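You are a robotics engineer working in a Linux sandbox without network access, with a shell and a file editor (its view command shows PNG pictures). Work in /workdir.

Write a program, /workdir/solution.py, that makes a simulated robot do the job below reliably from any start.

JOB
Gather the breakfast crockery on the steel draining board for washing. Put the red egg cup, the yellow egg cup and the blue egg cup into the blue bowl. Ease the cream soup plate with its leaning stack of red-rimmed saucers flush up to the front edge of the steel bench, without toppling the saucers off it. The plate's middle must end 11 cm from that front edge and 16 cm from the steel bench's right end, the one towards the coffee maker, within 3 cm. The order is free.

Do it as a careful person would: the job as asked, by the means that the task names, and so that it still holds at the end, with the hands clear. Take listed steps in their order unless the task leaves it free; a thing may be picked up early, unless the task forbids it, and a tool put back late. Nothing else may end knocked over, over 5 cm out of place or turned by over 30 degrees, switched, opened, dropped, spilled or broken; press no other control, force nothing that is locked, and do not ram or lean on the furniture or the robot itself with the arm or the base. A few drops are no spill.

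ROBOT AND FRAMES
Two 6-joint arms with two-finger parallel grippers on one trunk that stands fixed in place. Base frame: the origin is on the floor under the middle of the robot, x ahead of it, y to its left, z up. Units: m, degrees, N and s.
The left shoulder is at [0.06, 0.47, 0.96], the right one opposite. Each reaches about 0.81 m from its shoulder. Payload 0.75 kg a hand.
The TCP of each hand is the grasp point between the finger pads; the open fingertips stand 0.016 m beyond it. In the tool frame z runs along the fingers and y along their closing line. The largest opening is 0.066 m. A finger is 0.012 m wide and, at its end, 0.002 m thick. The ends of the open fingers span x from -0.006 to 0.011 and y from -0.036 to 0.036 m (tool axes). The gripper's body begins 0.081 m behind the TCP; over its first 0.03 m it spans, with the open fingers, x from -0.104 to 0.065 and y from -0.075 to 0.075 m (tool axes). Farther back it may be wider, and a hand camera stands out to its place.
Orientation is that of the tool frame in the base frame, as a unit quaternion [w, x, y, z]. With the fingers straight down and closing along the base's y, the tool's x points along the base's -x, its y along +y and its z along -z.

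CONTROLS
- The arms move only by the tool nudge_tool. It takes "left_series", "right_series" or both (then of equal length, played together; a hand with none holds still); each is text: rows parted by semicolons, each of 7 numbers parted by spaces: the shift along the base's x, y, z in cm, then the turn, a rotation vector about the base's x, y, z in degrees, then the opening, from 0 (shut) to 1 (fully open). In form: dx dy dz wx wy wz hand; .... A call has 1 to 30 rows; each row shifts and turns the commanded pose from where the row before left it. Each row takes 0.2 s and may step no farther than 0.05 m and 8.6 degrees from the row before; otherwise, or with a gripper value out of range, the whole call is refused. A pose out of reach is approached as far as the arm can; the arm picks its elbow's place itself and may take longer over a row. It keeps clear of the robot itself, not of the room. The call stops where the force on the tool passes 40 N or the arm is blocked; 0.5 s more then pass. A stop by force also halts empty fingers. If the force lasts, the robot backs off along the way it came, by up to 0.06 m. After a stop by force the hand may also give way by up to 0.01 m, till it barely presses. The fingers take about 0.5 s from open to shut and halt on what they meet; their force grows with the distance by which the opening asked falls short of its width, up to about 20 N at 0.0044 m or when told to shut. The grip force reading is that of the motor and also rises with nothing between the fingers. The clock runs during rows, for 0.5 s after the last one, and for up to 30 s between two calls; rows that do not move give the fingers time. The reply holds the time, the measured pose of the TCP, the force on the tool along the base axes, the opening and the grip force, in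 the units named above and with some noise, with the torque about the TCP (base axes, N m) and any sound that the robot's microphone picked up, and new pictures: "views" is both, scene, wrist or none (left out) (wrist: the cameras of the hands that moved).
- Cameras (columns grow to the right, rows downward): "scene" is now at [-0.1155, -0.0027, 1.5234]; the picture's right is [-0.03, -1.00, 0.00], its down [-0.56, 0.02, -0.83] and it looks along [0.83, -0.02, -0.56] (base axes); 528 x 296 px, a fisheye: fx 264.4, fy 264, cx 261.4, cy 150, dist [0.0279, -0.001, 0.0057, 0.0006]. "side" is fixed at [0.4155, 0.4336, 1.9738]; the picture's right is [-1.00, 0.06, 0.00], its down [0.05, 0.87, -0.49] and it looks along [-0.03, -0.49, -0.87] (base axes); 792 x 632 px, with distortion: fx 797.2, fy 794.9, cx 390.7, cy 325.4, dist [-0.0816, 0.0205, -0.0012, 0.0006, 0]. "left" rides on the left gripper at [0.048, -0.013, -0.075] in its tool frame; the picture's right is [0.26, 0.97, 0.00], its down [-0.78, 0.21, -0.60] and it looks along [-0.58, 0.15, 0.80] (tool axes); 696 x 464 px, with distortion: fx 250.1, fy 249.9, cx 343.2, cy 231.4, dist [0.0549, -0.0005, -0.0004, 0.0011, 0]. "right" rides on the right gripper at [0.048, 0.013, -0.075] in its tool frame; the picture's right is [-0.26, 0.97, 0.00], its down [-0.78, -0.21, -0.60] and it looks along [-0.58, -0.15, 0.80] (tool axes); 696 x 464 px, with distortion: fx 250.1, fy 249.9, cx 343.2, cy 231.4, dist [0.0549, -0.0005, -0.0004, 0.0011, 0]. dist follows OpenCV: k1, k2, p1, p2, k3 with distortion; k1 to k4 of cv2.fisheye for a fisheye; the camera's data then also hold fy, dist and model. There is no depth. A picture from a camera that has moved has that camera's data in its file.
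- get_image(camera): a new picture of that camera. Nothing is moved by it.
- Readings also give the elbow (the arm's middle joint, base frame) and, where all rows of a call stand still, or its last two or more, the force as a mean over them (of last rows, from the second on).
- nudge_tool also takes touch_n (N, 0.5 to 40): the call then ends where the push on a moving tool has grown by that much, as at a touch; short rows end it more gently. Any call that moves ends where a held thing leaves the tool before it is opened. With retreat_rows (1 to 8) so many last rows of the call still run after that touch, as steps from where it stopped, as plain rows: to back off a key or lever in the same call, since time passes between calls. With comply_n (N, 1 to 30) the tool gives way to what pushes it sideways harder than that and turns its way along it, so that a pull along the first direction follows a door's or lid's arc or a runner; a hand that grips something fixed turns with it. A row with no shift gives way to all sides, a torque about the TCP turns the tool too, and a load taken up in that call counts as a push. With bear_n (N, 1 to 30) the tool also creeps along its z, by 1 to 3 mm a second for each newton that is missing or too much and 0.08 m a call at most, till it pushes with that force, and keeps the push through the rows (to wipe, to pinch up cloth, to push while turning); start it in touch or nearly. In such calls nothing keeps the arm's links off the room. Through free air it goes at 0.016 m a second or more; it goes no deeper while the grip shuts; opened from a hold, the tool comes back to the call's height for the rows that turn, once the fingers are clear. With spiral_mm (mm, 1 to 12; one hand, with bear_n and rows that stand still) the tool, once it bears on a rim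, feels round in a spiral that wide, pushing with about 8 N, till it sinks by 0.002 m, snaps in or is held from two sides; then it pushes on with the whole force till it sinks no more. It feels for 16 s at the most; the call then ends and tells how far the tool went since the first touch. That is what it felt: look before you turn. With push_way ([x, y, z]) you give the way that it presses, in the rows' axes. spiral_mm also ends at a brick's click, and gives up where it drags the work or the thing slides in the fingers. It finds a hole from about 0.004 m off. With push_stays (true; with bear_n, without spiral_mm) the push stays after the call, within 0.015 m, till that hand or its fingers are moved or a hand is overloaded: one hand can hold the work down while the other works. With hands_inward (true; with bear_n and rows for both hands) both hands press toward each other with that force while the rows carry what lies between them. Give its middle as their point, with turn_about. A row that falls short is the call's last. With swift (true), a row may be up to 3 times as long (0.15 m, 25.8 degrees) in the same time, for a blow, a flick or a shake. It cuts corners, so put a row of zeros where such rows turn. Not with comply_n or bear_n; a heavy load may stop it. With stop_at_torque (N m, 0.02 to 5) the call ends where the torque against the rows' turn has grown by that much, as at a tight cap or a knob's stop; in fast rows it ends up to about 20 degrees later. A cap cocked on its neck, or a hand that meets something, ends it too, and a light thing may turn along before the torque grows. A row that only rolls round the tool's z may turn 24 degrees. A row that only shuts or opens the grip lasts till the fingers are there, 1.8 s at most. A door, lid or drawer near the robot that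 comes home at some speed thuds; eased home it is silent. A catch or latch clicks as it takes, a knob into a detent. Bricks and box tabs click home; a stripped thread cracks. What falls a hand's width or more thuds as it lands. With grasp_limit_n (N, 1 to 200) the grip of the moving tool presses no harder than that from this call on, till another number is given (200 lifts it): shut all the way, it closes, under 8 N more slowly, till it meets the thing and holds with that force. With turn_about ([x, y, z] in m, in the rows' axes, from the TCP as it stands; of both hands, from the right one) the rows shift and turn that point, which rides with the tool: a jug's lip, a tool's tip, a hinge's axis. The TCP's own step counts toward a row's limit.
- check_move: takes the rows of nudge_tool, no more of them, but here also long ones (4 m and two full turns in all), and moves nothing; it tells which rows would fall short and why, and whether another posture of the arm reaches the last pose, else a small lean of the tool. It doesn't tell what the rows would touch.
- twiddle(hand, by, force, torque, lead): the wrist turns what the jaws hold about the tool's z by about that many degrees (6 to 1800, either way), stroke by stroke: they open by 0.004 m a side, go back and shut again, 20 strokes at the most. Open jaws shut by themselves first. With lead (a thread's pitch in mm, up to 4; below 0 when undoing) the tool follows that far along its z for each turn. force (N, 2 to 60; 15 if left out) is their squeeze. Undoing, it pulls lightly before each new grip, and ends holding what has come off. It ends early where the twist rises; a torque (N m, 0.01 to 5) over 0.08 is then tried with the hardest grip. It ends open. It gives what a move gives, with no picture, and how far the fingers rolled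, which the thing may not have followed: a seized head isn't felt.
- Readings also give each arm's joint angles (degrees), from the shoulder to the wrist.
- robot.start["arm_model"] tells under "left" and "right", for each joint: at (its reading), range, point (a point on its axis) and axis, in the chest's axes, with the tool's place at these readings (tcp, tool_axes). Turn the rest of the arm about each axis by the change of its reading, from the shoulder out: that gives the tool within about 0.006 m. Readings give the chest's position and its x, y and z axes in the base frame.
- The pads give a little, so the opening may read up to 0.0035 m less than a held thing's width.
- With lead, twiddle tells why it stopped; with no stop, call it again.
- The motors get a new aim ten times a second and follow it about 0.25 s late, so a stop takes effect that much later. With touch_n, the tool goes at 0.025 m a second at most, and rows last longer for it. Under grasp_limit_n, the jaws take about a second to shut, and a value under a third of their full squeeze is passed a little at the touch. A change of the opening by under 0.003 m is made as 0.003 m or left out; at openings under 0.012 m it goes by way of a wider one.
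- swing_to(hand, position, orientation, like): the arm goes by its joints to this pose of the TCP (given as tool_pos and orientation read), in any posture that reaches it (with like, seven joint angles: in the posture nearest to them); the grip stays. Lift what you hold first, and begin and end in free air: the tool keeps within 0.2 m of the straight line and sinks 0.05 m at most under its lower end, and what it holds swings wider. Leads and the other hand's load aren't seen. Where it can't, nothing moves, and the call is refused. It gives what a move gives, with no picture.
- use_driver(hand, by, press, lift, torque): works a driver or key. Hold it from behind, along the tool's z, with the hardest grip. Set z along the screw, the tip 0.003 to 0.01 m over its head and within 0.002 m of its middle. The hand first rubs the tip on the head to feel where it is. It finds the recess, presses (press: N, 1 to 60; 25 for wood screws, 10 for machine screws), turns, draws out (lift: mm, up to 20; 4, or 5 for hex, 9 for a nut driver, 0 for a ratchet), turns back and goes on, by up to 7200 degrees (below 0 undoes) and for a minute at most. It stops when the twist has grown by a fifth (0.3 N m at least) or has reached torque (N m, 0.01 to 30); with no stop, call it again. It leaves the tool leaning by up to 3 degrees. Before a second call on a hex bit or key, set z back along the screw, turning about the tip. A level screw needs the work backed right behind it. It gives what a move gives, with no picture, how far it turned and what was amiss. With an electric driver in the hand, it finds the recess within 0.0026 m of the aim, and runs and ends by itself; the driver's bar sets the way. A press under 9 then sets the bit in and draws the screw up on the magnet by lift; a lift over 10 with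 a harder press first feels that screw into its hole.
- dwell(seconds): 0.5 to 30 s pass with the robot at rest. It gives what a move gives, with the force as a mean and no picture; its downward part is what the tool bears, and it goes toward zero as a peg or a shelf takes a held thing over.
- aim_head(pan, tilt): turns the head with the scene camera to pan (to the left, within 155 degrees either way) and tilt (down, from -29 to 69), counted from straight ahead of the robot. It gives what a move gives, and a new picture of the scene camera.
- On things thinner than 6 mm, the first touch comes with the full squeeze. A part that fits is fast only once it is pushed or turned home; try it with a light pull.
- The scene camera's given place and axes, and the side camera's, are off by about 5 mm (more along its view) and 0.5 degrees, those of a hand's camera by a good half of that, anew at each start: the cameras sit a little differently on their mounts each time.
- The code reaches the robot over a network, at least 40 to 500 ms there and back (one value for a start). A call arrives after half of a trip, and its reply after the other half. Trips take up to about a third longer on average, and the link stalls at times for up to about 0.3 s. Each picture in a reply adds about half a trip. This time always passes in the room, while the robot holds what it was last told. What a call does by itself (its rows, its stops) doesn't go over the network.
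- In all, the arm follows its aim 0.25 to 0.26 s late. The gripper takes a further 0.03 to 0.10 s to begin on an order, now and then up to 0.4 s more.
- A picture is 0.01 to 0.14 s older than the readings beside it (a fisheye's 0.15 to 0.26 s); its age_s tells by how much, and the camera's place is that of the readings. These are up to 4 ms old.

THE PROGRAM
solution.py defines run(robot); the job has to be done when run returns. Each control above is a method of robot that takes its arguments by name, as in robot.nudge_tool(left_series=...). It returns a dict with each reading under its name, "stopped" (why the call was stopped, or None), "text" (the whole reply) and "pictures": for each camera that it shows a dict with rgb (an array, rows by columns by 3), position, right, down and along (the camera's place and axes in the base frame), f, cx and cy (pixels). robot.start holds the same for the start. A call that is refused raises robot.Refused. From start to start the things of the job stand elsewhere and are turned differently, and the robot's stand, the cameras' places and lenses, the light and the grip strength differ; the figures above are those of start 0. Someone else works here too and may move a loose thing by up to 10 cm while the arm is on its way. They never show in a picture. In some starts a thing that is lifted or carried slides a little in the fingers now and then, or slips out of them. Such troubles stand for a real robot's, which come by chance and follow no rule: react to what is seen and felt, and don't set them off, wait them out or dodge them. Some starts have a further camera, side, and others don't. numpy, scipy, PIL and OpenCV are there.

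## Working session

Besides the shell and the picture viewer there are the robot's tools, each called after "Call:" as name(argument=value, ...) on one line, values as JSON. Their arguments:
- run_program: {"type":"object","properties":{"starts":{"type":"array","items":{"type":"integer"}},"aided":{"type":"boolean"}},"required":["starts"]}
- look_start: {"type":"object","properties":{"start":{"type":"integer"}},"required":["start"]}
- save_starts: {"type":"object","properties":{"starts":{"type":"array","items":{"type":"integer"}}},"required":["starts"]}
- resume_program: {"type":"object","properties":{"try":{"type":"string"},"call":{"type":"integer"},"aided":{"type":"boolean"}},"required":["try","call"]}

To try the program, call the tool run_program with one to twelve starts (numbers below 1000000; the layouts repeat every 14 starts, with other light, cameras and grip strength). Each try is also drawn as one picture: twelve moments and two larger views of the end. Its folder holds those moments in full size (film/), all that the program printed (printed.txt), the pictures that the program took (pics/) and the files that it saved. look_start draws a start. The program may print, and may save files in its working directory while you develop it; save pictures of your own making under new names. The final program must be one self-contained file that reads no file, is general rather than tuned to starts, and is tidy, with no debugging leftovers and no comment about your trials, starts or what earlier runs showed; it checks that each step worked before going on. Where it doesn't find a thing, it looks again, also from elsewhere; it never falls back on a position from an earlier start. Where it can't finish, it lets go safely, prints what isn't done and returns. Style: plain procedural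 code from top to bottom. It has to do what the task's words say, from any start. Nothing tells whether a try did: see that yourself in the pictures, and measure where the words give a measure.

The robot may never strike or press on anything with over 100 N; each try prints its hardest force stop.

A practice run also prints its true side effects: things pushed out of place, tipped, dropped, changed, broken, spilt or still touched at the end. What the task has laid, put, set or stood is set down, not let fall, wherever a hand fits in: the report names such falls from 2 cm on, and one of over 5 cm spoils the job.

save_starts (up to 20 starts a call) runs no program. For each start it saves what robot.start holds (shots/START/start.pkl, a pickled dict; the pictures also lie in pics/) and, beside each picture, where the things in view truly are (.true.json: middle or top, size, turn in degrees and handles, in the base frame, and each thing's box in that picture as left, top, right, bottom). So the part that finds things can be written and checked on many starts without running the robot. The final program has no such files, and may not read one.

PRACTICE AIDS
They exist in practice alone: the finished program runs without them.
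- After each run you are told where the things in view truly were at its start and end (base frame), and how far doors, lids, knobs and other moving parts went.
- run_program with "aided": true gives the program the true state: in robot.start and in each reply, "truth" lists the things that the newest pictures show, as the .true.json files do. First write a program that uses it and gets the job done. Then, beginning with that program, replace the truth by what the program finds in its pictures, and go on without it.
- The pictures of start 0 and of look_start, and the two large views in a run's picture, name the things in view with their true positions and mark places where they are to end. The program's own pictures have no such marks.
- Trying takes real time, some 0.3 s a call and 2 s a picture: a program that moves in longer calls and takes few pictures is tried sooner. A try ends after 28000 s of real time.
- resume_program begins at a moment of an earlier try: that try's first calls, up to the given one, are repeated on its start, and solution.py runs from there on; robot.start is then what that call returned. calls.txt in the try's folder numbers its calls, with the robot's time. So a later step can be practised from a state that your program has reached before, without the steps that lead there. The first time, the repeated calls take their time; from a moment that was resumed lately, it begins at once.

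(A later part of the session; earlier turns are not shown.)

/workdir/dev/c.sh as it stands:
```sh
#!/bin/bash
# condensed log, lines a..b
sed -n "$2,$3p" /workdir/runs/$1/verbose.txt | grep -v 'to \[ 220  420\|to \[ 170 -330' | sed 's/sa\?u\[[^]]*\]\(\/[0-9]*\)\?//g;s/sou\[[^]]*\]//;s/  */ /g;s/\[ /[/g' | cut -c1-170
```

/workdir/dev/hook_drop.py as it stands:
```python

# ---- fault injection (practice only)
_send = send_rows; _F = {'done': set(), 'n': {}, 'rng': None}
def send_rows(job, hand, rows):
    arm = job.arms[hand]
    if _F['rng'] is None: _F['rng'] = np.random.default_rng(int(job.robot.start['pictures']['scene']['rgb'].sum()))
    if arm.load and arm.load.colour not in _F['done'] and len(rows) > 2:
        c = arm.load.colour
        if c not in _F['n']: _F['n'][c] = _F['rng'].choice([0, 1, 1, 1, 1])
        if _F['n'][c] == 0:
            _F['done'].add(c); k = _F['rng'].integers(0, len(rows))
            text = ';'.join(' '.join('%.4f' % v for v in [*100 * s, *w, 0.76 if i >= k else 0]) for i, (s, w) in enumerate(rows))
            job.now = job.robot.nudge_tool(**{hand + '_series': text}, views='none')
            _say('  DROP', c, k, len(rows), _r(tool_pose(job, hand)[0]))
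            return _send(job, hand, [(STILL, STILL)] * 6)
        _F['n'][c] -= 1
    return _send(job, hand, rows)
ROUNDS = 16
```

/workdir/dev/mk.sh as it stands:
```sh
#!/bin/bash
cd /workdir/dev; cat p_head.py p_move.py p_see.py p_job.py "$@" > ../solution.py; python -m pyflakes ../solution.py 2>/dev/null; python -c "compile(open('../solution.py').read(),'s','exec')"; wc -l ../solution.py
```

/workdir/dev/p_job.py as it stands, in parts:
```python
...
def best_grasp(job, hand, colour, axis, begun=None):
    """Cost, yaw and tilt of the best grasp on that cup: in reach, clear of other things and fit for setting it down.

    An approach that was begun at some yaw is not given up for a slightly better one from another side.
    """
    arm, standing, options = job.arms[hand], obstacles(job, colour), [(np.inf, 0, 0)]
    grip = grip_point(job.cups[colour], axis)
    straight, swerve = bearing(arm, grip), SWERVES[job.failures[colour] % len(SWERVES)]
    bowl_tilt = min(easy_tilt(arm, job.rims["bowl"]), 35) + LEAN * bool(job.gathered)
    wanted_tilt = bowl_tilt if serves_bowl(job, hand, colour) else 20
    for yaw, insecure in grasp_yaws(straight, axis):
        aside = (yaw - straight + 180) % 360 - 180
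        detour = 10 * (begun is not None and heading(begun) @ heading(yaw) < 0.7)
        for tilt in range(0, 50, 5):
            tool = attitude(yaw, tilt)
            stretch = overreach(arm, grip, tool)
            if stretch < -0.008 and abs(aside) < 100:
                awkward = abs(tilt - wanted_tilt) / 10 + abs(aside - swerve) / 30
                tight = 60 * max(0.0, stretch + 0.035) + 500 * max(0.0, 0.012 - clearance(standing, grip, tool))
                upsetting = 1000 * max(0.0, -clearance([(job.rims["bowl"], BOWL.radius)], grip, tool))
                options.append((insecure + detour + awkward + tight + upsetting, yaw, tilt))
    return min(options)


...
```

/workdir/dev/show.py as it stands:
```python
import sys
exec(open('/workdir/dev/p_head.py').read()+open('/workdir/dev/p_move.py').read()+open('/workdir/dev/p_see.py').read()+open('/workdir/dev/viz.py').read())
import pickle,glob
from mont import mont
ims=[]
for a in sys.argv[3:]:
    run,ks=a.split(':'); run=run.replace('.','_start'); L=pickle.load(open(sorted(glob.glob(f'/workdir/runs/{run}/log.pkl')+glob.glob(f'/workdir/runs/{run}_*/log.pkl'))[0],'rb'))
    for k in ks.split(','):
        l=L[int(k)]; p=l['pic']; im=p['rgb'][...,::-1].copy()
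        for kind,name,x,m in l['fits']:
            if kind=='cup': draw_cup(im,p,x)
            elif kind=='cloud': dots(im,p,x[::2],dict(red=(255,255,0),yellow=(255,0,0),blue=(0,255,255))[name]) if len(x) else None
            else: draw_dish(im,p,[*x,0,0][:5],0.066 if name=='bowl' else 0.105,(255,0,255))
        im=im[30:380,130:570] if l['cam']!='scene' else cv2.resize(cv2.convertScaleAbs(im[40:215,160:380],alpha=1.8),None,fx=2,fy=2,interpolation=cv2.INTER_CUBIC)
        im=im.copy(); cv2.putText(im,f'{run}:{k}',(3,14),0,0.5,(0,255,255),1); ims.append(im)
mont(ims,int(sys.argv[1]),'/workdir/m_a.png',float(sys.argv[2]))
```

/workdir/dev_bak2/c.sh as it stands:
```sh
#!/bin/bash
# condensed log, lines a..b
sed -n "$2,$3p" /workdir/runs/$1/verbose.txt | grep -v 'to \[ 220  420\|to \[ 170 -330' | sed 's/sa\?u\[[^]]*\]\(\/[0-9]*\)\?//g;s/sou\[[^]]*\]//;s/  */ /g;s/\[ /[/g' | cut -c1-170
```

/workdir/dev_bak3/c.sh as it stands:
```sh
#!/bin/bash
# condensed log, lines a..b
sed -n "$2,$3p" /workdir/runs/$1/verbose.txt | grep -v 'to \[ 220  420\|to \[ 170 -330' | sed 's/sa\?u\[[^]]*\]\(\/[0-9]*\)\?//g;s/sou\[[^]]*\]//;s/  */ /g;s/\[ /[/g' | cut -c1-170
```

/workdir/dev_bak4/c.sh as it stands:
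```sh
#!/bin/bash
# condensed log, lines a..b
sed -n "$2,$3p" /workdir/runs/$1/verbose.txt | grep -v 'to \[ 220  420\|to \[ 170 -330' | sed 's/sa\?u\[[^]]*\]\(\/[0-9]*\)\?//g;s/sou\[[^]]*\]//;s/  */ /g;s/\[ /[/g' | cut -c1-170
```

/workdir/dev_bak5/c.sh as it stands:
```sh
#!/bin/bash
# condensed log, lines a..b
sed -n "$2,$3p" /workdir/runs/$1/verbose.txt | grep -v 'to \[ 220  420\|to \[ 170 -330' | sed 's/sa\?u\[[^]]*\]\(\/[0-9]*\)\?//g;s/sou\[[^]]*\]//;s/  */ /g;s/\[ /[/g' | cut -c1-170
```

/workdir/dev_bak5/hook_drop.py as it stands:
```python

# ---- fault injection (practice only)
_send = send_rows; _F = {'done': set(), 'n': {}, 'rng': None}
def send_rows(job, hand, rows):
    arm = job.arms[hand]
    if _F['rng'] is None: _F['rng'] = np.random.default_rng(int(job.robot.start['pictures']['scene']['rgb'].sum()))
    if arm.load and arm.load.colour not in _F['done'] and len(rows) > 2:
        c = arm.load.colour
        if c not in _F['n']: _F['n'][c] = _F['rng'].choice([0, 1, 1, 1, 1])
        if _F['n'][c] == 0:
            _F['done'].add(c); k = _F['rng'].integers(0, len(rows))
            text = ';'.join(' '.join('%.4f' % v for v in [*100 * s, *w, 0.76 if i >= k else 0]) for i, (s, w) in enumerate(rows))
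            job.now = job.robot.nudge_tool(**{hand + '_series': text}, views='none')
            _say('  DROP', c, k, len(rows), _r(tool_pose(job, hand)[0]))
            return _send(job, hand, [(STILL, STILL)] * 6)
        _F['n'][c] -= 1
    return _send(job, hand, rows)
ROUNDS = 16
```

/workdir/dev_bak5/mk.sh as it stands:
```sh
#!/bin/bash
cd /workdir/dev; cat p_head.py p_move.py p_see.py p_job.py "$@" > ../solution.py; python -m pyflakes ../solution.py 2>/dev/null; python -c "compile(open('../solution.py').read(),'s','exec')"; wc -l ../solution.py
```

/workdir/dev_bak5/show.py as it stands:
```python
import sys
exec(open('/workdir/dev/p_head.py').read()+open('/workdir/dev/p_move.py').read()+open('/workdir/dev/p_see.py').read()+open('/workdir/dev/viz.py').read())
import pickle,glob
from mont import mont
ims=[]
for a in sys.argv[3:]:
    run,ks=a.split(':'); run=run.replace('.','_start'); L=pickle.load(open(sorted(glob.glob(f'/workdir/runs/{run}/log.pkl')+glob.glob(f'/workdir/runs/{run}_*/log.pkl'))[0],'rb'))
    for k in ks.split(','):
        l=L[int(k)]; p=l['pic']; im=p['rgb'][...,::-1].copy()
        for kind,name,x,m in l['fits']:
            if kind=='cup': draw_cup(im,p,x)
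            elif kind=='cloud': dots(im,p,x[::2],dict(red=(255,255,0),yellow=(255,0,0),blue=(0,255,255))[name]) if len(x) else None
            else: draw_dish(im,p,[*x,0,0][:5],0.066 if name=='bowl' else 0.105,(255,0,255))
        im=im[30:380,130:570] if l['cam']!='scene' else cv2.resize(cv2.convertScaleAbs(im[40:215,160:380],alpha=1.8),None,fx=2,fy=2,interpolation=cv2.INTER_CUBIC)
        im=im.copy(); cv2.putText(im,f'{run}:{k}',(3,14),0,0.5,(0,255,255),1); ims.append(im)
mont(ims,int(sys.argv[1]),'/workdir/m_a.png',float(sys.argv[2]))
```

```bash
cd /workdir/dev; ./c.sh 028_start124 19 75; python show.py 4 0.85 028.124:4,5,6,7,8,9,10,11; cat n.sh; cat t33.py
```

```text
pick_cup left blue
 l t205 to [421 43 1036] tilt45 err [-4 2 -11] F15 w65.8 
 look 4 left 
 camera left [-2 3 -3] skew [0. 0. 0.]
 cup blue [524 -50 916] [-15. -31.] 0.35 err 
 cup blue [487 -31 931] [83. 1.] 0.66 err 
 l t208 to [460 39 1037] tilt40 err [-1 -2 -4] F19 w65.8 
 look 5 left 
 camera left [-2 3 -3] skew [0. 0. 0.]
 cup blue [481 8 939] [-9. -17.] 0.22 err 
 cup blue [495 -24 922] [83. 2.] 0.67 err 
 l t211 to [486 0 978] tilt30 err [-1 0 -8] F27 w65.8 
 look 6 left 
 cup blue [494 -29 920] [85. 1.] 0.60 err 
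 l t214 to [494 -29 936] tilt30 err [0 -3 6] F15 w65.4 
 lowered t217 [494 -29 926] err [-5 -7 1] 
 look 7 left 
 cup blue [490 -29 923] [83. 2.] 0.47 err 
 l t218 to [490 -29 927] tilt30 err [2 4 1] F33 w65.8 
 lowered t218 [490 -29 929] err [2 4 -1] 
 look 8 left 
 cup blue [492 -29 921] [80. 9.] 0.51 err 
set_in_bowl left
 l t223 to [485 -15 1025] tilt30 err [6 1 -8] F9 w34.1 
 l t225 to [542 113 1035] tilt35 err [2 -1 -16] F27 w34.1 
 l t226 to [542 113 1035] tilt35 err [1 0 -1] F24 w34.1 
 look 9 left 
 cup blue [545 115 1032] [43. 68.] 0.44 err 
 dish bowl [604 97 976] [8. -0.] 0.24 err 
 l t229 to [561 101 1025] tilt25 err [1 2 -1] F22 w34.1 
 look 10 left 
 cup blue [562 106 1020] [4. 79.] 0.46 err 
 dish bowl [596 100 971] [-3. -1.] 0.37 err 
 l t232 to [557 104 986] tilt25 err [0 -1 -2] F36 w34.1 
 lowered t234 [557 104 976] err [-1 -1 11] cup from rim [-39 7 1] aside 30
 l t235 to [560 103 981] tilt25 err [1 -3 -4] F30 w34.1 
 lowered t236 [560 103 971] err [1 -3 -3] cup from rim [-35 7 -5] aside 30
 l t237 to [564 103 968] tilt25 err [-1 -2 -4] F8 w34.1 
 lowered t237 [564 103 966] err [-1 -2 -2] cup from rim [-32 6 -10] aside 30
let_go left
 l t240 to [560 105 1025] tilt25 err [1 0 1] F30 w65.9 
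 l t242 to [557 127 1077] tilt30 err [3 0 0] F19 w65.9 
 l t249 to [557 127 1077] tilt30 err [-3 4 25] F8 w65.9 
 l t250 to [557 127 1077] tilt30 err [3 -3 -22] F34 w65.9 
 look 11 left 
 camera left [0 3 -3] skew [1. 2. -0.]
 l t258 to [557 127 1077] tilt30 err [-2 0 13] F15 w65.9 
 l t259 to [557 127 1077] tilt30 err [4 -2 -16] F35 w65.9 
 dish bowl [602 102 968] [-3. -1.] 0.54 err 
 patch red 1 [9 -21]
 patch yellow 1 [1 25]
 patch blue 1 [-35 -1]
 look 12 scene 
 scene True [290 -288] {'plate': [547, -142], 'bowl': [596, 108]} [0.07, 0.12, 0.14] {'red', 'blue', 'yellow'} way [-147 14]
slide_plate
#!/bin/bash
# bowl placements: plan, truth before release, truth after
python - "$@" <<'PY'
import sys,re,glob
for d in sorted(glob.glob('/workdir/runs/%s_*'%sys.argv[1])):
    L=open(d+'/verbose.txt').read().split('\n'); print('==',d.split('/')[-1]); mode=None; errs=[]; bowl=None
    for i,l in enumerate(L):
        if l.startswith('set_in_bowl'): mode=1; errs=[]; first=None
        if l.startswith('set_on_bench'): mode=None
        num=lambda s:[int(x) for x in s.split()]
        if mode and l.startswith('  look') and 'bow' in l:
            b=num(re.search(r'bow\[([^]]*)\]',l).group(1)); first=first or b
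            C=[(num(a),t) for a,t in re.findall(r'egg\[([^]]*)\](/\d+)?',l)]
            C=sorted([(c[2],round(((c[0]-b[0])**2+(c[1]-b[1])**2)**.5),t) for c,t in C if abs(c[0]-b[0])<60 and abs(c[1]-b[1])<60])
            s='b(%d,%d,%d)%s '%(b[0]-first[0],b[1]-first[1],b[2]-932,(re.search(r'bow\[[^]]*\](/\d+)?',l).group(1) or ''))+' '.join('z%d r%d%s'%c for c in C)
            if L[i+1].startswith('let_go'): print('  ',plan,'dz',errs,'held',s,end=''); mode=2
            elif mode==2: print(' ->',s); mode=None
        if mode==1 and 'cup from rim' in l:
            errs.append(num(re.search(r'err \[([^]]*)\]',l).group(1))[2]); plan=re.sub(' +',' ',l.split('cup from rim')[1]).replace(' aside','')
        if '!!' in l: print('  ',l)
PY
import pickle,glob,sys,numpy as np
np.set_printoptions(precision=0,suppress=True)
ang=lambda v:np.degrees(np.arctan2(v[1],v[0])); wrap=lambda a:(a+180)%360-180
rows=[]
for f in sorted(sum([glob.glob(f'/workdir/runs/{r}_*/log.pkl') for r in sys.argv[1:]],[])):
    L=pickle.load(open(f,'rb')); ks=[k for k,l in enumerate(L) if any(x[0]=='cloud' for x in l['fits']) and l['truth']]
    st={}
    for k in ks:
        T=L[k]['truth']; b=[np.array(t['centre']) for t in T if t['name']=='bowl']
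        if not b: continue
        b=b[0]; C=[(1000*(np.array(t['centre'])-b*[1,1,0]),t.get('tilt',0)) for t in T if t['name']=='egg cup' and np.hypot(*(np.array(t['centre'])-b)[:2])<0.06]
        C.sort(key=lambda c:c[0][2]); st[len(C)]=(b,C)
    if 3 not in st or 2 not in st: continue
    be=ang(st[2][0]-[0.06,0.47,0]); d=lambda C:' '.join('(r%2.0f a%4.0f z%3.0f t%2.0f)'%(np.hypot(*c[:2]),wrap(ang(c)-be),c[2],t) for c,t in C)
    A,B=st[2][1]; sep=abs(wrap(ang(A[0])-ang(B[0])))
    rows.append((st[3][1][2][0][2],'%-9s'%f.split('/')[3].replace('_start','.'),'R%3.0f'%(1000*np.hypot(*(st[2][0]-[0.06,0.47,0])[:2])),d(st[2][1]),'sep%4.0f'%sep,'|',d(st[3][1]),'mv %.0f %.0f'%(1000*np.hypot(*(st[2][0]-st.get(1,st[2])[0])[:2]),1000*np.hypot(*(st[3][0]-st[2][0])[:2]))))
for r in sorted(rows): print(*r[1:])
```

View /workdir/m_a.png

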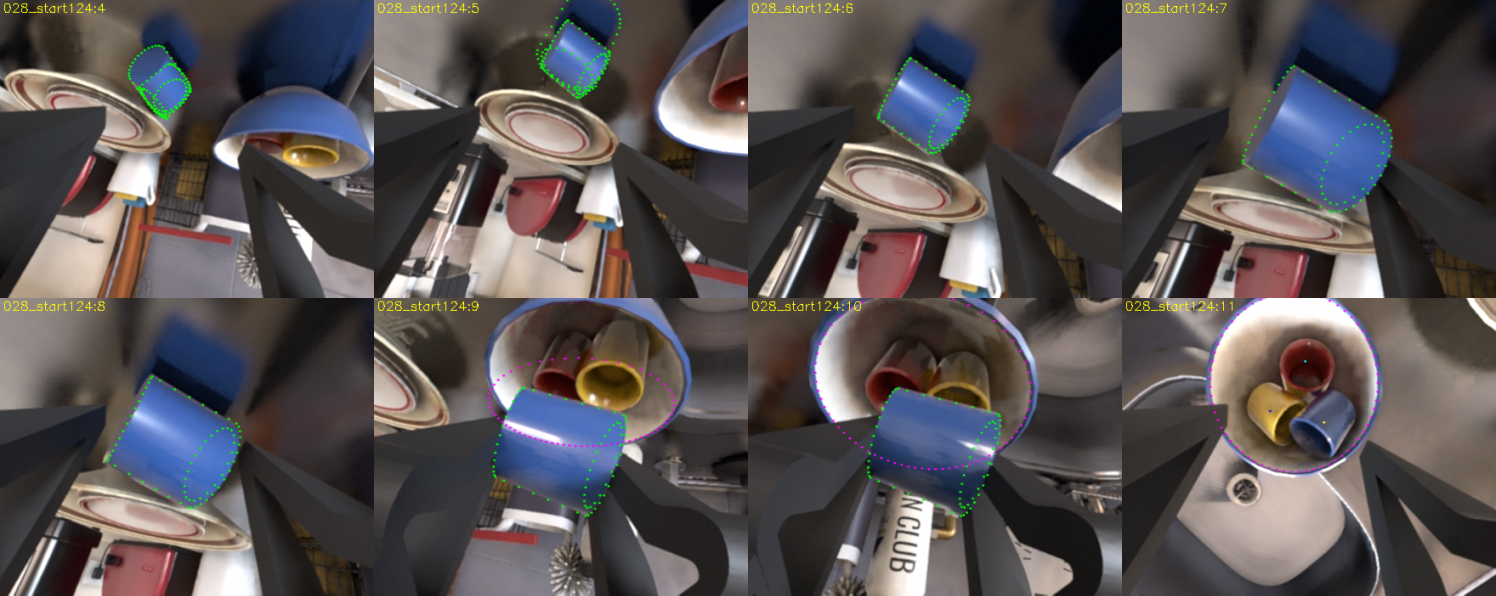

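Call:
resume_program(try="025_start124", call=90, aided=true)

```text
start 124: the program ran to its end; ended at 308 s after 78 calls; force stops 0; side effects: none; picture: runs/029_start124/film.png
truly, at the start (base frame, m): egg cup middle [0.345, -0.101, 0.92], turned -177.0 degrees; bowl middle [0.578, 0.078, 0.932], turned -78.0 degrees; egg cup middle [0.33, 0.105, 0.92], turned 120.0 degrees; egg cup middle [0.451, 0.021, 0.92], turned 72.0 degrees; soup plate middle [0.55, -0.15, 0.92], turned -90.0 degrees; steel draining board top [0.5, -0.08, 0.9], turned -90.0 degrees; coffee maker switch middle [0.474, -0.386, 1.01], turned to -0.0 degrees (shut 0.0, open 24.0); saucer middle [0.555, -0.161, 0.925], turned -90.0 degrees; saucer middle [0.55, -0.156, 0.916], turned -90.0 degrees; small jar middle [0.38, -0.378, 0.851], turned -90.0 degrees; pull-out bread board middle [0.541, -0.097, 0.836], slid to 0.0 (shut 0.0, open 0.32); coffee maker middle [0.454, -0.505, 1.076], turned -136.0 degrees
truly, at the end (base frame, m): egg cup middle [0.557, 0.123, 0.943], turned -109.0 degrees; bowl middle [0.589, 0.111, 0.932], turned -78.0 degrees; egg cup middle [0.594, 0.09, 0.93], turned 83.0 degrees; egg cup middle [0.594, 0.133, 0.933], turned 74.0 degrees; soup plate middle [0.409, -0.144, 0.92], turned -94.0 degrees; steel draining board top [0.5, -0.08, 0.9], turned -90.0 degrees; filter holder middle [0.394, -0.571, 1.15], turned -116.0 degrees; coffee maker water arm with the filter lid middle [0.415, -0.55, 1.228], turned to 0.0 degrees (shut 0.0, open 75.0); coffee maker switch middle [0.474, -0.386, 1.01], turned to -0.0 degrees (shut 0.0, open 24.0); coffee jug middle [0.396, -0.578, 1.024], turned -104.0 degrees; small jar middle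 [0.38, -0.378, 0.851], turned -90.0 degrees; coffee maker middle [0.454, -0.505, 1.076], turned -136.0 degrees; saucer middle [0.417, -0.149, 0.924], turned -87.0 degrees; saucer middle [0.414, -0.147, 0.916], turned -87.0 degrees; dishwasher power button middle [0.296, -0.383, 0.757], slid to -0.0 (shut 0.0, open 0.004); dishwasher start button middle [0.296, -0.455, 0.757], slid to -0.0 (shut 0.0, open 0.004)
truly, parts that move: coffee maker switch turns from 0 (shut) to 24 (open) degrees: -0 at the start, -0 to -0 on the way, -0 at the end; pull-out bread board slides from 0 (shut) to 320 (open) mm: 0 at the start, 0 to 0 on the way, 0 at the end; coffee maker water arm with the filter lid turns from 0 (shut) to 75 (open) degrees: 0 at the start, 0 to 0 on the way, 0 at the end; dishwasher power button slides from 0 (shut) to 4 (open) mm: -0 at the start, -0 to -0 on the way, -0 at the end; dishwasher start button slides from 0 (shut) to 4 (open) mm: -0 at the start, -0 to -0 on the way, -0 at the end; tap spout turns from -50 (shut) to 50 (open) degrees: 18 at the start, 18 to 18 on the way, 18 at the end; top sink bench drawer slides from 0 (shut) to 380 (open) mm: 0 at the start, 0 to 0 on the way, 0 at the end; second sink bench drawer slides from 0 (shut) to 380 (open) mm: 0 at the start, 0 to 0 on the way, 0 at the end
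Done.
```

```bash
cd /workdir/dev; ./c.sh 029_start124 1 70 | grep -v 'camera\|patch' | sed 's/egg\[[^]]*\]\(\/[0-9]*\)\?//g'
```

```text
 look 0 scene  bow[577 89 932]   
 scene True [290 -289] {'plate': [546, -142], 'bowl': [578, 94], 'blue': [496, -15]} [0.03, 0.17, 0.55] set() way [-146 13]
 look 1 scene  bow[577 89 932]   
 scene True [287 -290] {'plate': [547, -144], 'bowl': [580, 91], 'blue': [495, -17]} [0.02, 0.13, 0.59] set() way [-149 13]
 look 2 scene  bow[577 89 932]   
 scene True [285 -286] {'plate': [545, -140], 'bowl': [576, 96], 'blue': [492, -13]} [0.02, 0.16, 0.58] set() way [-149 13]
search_cups
 l t179 to [537 124 1069] tilt30 err [-2 3 -15] F22 w65.8 
 l t179 to [537 124 1069] tilt30 err [3 -3 0] F25 w65.8 
 l t186 to [537 124 1069] tilt30 err [-3 1 23] F29 w65.8 
 l t188 to [537 124 1069] tilt30 err [2 -3 -23] F30 w65.8 
 look 3 left  bow[577 89 932]   
 l t195 to [537 124 1069] tilt30 err [-2 3 23] F17 w65.8 
 l t196 to [537 124 1069] tilt30 err [3 -3 -21] F28 w65.8 
 dish bowl [579 86 966] [-3. -2.] 0.59 err [2 -3 2]
pick_cup left blue
 l t205 to [422 43 1036] tilt45 err [-3 2 -12] F15 w65.8 
 look 4 left  bow[577 89 932]   
 cup blue [529 -53 913] [-16. -30.] 0.33 err [36 -30 -8]
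 cup blue [487 -31 931] [83. 1.] 0.65 err [-6 -8 10]
 l t209 to [460 40 1037] tilt40 err [-1 -1 -6] F19 w65.8 
 look 5 left  bow[577 89 932]   
 cup blue [501 -38 912] [10. 9.] 0.23 err [8 -15 -9]
 cup blue [496 -26 920] [84. 0.] 0.66 err [3 -3 -1]
 l t212 to [487 -1 976] tilt30 err [-1 0 -7] F27 w65.8 
 look 6 left  bow[577 89 932]   
 cup blue [494 -28 920] [84. 1.] 0.65 err [1 -5 -1]
 l t214 to [494 -28 936] tilt30 err [-4 -7 2] F27 w65.3 
 lowered t216 [494 -28 926] err [-5 -6 -1] 
 look 7 left  bow[575 87 943]/25   
 cup blue [491 -29 923] [83. 1.] 0.48 err [-2 -6 2]
 l t218 to [491 -29 924] tilt30 err [3 1 -1] F33 w65.6 
 lowered t218 [491 -29 929] err [3 1 -5] 
 look 8 left  bow[579 95 943]/26   
 cup blue [491 -28 922] [81. 6.] 0.52 err [-2 -5 1]
set_in_bowl left
 l t222 to [486 -14 1025] tilt30 err [2 -1 -6] F24 w34.6 
 l t224 to [543 113 1035] tilt35 err [2 -1 -14] F26 w33.9 
 l t225 to [543 113 1035] tilt35 err [1 0 1] F25 w33.9 
 look 9 left  bow[592 109 932]   
 cup blue [542 117 1034] [48. 67.] 0.45 err [-2 -6 4]
 dish bowl [593 105 968] [-3. -3.] 0.31 err [1 -4 5]
 l t228 to [552 107 1025] tilt20 err [-3 4 -4] F27 w33.9 
 look 10 left  bow[592 109 932]   
 cup blue [546 114 1020] [9. 82.] 0.49 err [0 -6 4]
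 dish bowl [594 103 969] [-3. -0.] 0.27 err [2 -6 5]
 l t232 to [556 107 981] tilt20 err [-3 0 -1] F17 w33.9 
 lowered t235 [556 107 971] err [-3 0 3] cup from rim [-41 7 2] aside 30
 l t236 to [560 107 974] tilt20 err [-1 -1 -2] F31 w33.9 
 lowered t237 [560 107 966] err [-2 -2 -7] cup from rim [-37 7 -4] aside 30
 l t238 to [563 106 958] tilt20 err [-1 1 1] F22 w33.9 
 lowered t238 [563 106 960] err [-1 1 -1] cup from rim [-34 6 -9] aside 29
let_go left
 l t241 to [552 117 1025] tilt20 err [-1 -2 13] F15 w65.9 
 l t244 to [556 130 1074] tilt30 err [3 -2 -23] F33 w65.9 
 l t244 to [556 130 1074] tilt30 err [2 1 -3] F8 w65.9 
 l t251 to [556 130 1074] tilt30 err [-5 2 26] F9 w65.9 
 l t253 to [556 130 1074] tilt30 err [2 -2 -22] F32 w65.9 
 look 11 left  bow[589 111 932]   
 l t260 to [556 130 1074] tilt30 err [-3 3 21] F29 w65.9 
 l t261 to [556 130 1074] tilt30 err [4 -2 -22] F32 w65.9 
 dish bowl [597 108 968] [-4. -2.] 0.54 err [8 -3 5]
```

```bash
cd /workdir/dev; sed -i 's/upsetting = 1000 \* max(0.0, -clearance(/upsetting = 1000 * max(0.0, 0.01 - clearance(/' p_job.py; grep -n "upsetting =" p_job.py; ./mk.sh hook.py; awk 'length>120' p_*.py
```

```text
209:                upsetting = 1000 * max(0.0, 0.01 - clearance([(job.rims["bowl"], BOWL.radius)], grip, tool))
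1171 ../solution.py
```

Call:
resume_program(try="025_start124", call=90, aided=true)

```text
start 124: the program ran to its end; ended at 312 s after 83 calls; force stops 0; side effects: none; picture: runs/030_start124/film.png
truly, at the start (base frame, m): egg cup middle [0.345, -0.101, 0.92], turned -177.0 degrees; bowl middle [0.578, 0.078, 0.932], turned -78.0 degrees; egg cup middle [0.33, 0.105, 0.92], turned 120.0 degrees; egg cup middle [0.451, 0.021, 0.92], turned 72.0 degrees; soup plate middle [0.55, -0.15, 0.92], turned -90.0 degrees; steel draining board top [0.5, -0.08, 0.9], turned -90.0 degrees; coffee maker switch middle [0.474, -0.386, 1.01], turned to -0.0 degrees (shut 0.0, open 24.0); saucer middle [0.555, -0.161, 0.925], turned -90.0 degrees; saucer middle [0.55, -0.156, 0.916], turned -90.0 degrees; small jar middle [0.38, -0.378, 0.851], turned -90.0 degrees; pull-out bread board middle [0.541, -0.097, 0.836], slid to 0.0 (shut 0.0, open 0.32); coffee maker middle [0.454, -0.505, 1.076], turned -136.0 degrees
truly, at the end (base frame, m): egg cup middle [0.543, 0.085, 0.954], turned -158.0 degrees; bowl middle [0.577, 0.089, 0.932], turned -85.0 degrees; egg cup middle [0.583, 0.067, 0.931], turned 73.0 degrees; egg cup middle [0.578, 0.11, 0.933], turned 35.0 degrees; soup plate middle [0.399, -0.137, 0.92], turned -93.0 degrees; steel draining board top [0.5, -0.08, 0.9], turned -90.0 degrees; filter holder middle [0.394, -0.571, 1.15], turned -116.0 degrees; coffee maker water arm with the filter lid middle [0.415, -0.55, 1.228], turned to 0.0 degrees (shut 0.0, open 75.0); coffee maker switch middle [0.474, -0.386, 1.01], turned to -0.0 degrees (shut 0.0, open 24.0); coffee jug middle [0.396, -0.578, 1.024], turned -104.0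 degrees; small jar middle [0.38, -0.378, 0.851], turned -90.0 degrees; coffee maker middle [0.454, -0.505, 1.076], turned -136.0 degrees; saucer middle [0.409, -0.144, 0.925], turned -87.0 degrees; saucer middle [0.404, -0.14, 0.917], turned -87.0 degrees; dishwasher power button middle [0.296, -0.383, 0.757], slid to -0.0 (shut 0.0, open 0.004); dishwasher start button middle [0.296, -0.455, 0.757], slid to -0.0 (shut 0.0, open 0.004)
truly, parts that move: coffee maker switch turns from 0 (shut) to 24 (open) degrees: -0 at the start, -0 to -0 on the way, -0 at the end; pull-out bread board slides from 0 (shut) to 320 (open) mm: 0 at the start, 0 to 0 on the way, 0 at the end; coffee maker water arm with the filter lid turns from 0 (shut) to 75 (open) degrees: 0 at the start, 0 to 0 on the way, 0 at the end; dishwasher power button slides from 0 (shut) to 4 (open) mm: -0 at the start, -0 to -0 on the way, -0 at the end; dishwasher start button slides from 0 (shut) to 4 (open) mm: -0 at the start, -0 to -0 on the way, -0 at the end; tap spout turns from -50 (shut) to 50 (open) degrees: 18 at the start, 18 to 18 on the way, 18 at the end; top sink bench drawer slides from 0 (shut) to 380 (open) mm: 0 at the start, 0 to 0 on the way, 0 at the end; second sink bench drawer slides from 0 (shut) to 380 (open) mm: 0 at the start, 0 to 0 on the way, 0 at the end
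Done.
```

```bash
cd /workdir/dev; sed -n 19,75p ../runs/030_start124/verbose.txt | grep -v 'camera\|patch' | sed 's/egg\[[^]]*\]\(\/[0-9]*\)\?//g;s/sau\[[^]]*\]\(\/[0-9]*\)\?//g;s/  */ /g' | cut -c1-110
```

```text
 l t201 to [ 220 420 1150] tilt0 err [ 2 2 14] F12 w65.8 
pick_cup left blue
 l t205 to [ 422 42 1036] tilt45 err [ -4 2 -12] F15 w65.8 
 look 4 left bow[577 89 932] sou[ 550 -150 920] 
 cup blue [532 -54 912] [-13. -24.] 0.29 err [ 39 -31 -9]
 cup blue [487 -31 932] [84. -0.] 0.65 err [-6 -8 11]
 l t208 to [ 403 0 1038] tilt45 err [ 0 -3 -4] F18 w65.8 
 look 5 left bow[577 89 932] sou[ 550 -150 920] 
 cup blue [481 -33 942] [ 9. 16.] 0.58 err [-12 -10 21]
 cup blue [487 -35 935] [82. 3.] 0.72 err [ -6 -12 14]
 l t211 to [444 -21 991] tilt45 err [ -2 -1 -10] F20 w65.8 
 look 6 left bow[577 89 932] sou[ 550 -150 920] 
 cup blue [487 -35 933] [84. 3.] 0.70 err [ -6 -12 12]
 l t214 to [487 -35 949] tilt45 err [ 1 -2 -8] F23 w65.8 
 lowered t216 [487 -35 939] err [ 1 -3 1] 
 look 7 left bow[577 89 932] sou[ 550 -150 920] 
 cup blue [474 -34 937] [111. 2.] 0.57 err [-19 -11 16]
 l t217 to [474 -34 940] tilt45 err [ 2 1 -11] F27 w65.8 
 lowered t217 [474 -34 943] err [ 2 1 -13] 
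 look 8 left bow[577 89 932] sou[ 550 -150 920] 
 cup blue [484 -34 924] [110. -11.] 0.67 err [ -9 -11 3]
 l t219 to [484 -34 929] tilt45 err [-2 0 0] F23 w65.8 
 lowered t219 [484 -34 930] err [-2 0 -1] 
 look 9 left bow[577 89 932] sou[ 550 -150 920] 
 cup blue [485 -38 925] [ 93. -30.] 0.59 err [ -8 -15 4]
set_in_bowl left
 l t223 to [ 483 -36 1025] tilt46 err [ 3 -2 5] F17 w40.6 
 l t226 to [ 542 113 1035] tilt35 err [-1 -2 -9] F20 w40.3 
 look 10 left bow[577 89 932] sou[ 550 -150 920] 
 cup blue [ 541 109 1021] [ 87. -75.] 0.81 err [-4 -6 0]
 dish bowl [578 84 967] [-2. -3.] 0.30 err [ 1 -5 3]
 l t229 to [ 533 89 1025] tilt35 err [0 0 0] F25 w40.3 
 look 11 left bow[577 89 932] sou[ 550 -150 920] 
 cup blue [ 534 88 1021] [112. -22.] 0.79 err [-4 -9 4]
 dish bowl [577 80 971] [-2. 0.] 0.32 err [ 0 -9 7]
 l t232 to [537 83 990] tilt35 err [ 0 1 -1] F6 w40.3 
 lowered t234 [537 83 980] err [0 1 0] cup from rim [-39 2 5] aside 33
 l t234 to [541 83 979] tilt35 err [0 0 0] F24 w40.3 
 lowered t238 [541 83 974] err [ 1 -1 -2] cup from rim [-35 2 0] aside 32
 l t239 to [544 83 972] tilt35 err [-1 0 0] F20 w40.3 
 lowered t242 [544 83 969] err [ 1 -1 4] cup from rim [-32 2 -6] aside 32
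let_go left
 l t245 to [ 546 82 1025] tilt35 err [0 1 1] F24 w65.9 
 l t247 to [ 540 108 1076] tilt30 err [2 0 4] F18 w65.9 
 l t254 to [ 540 108 1076] tilt30 err [ 0 2 16] F28 w65.9 
 l t255 to [ 540 108 1076] tilt30 err [ 1 -3 -14] F25 w65.9 
 look 12 left bow[577 89 932] sou[ 550 -150 920] 
 l t262 to [ 540 108 1076] tilt30 err [-2 3 13] F29 w65.9 
 l t264 to [ 540 108 1076] tilt30 err [ 3 -1 -13] F22 w65.9 
 dish bowl [585 86 969] [-2. -0.] 0.56 err [ 8 -3 5]
```

```bash
cd /workdir/dev; ./mk.sh hook.py hook_drop.py
```

```text
1189 ../solution.py
```

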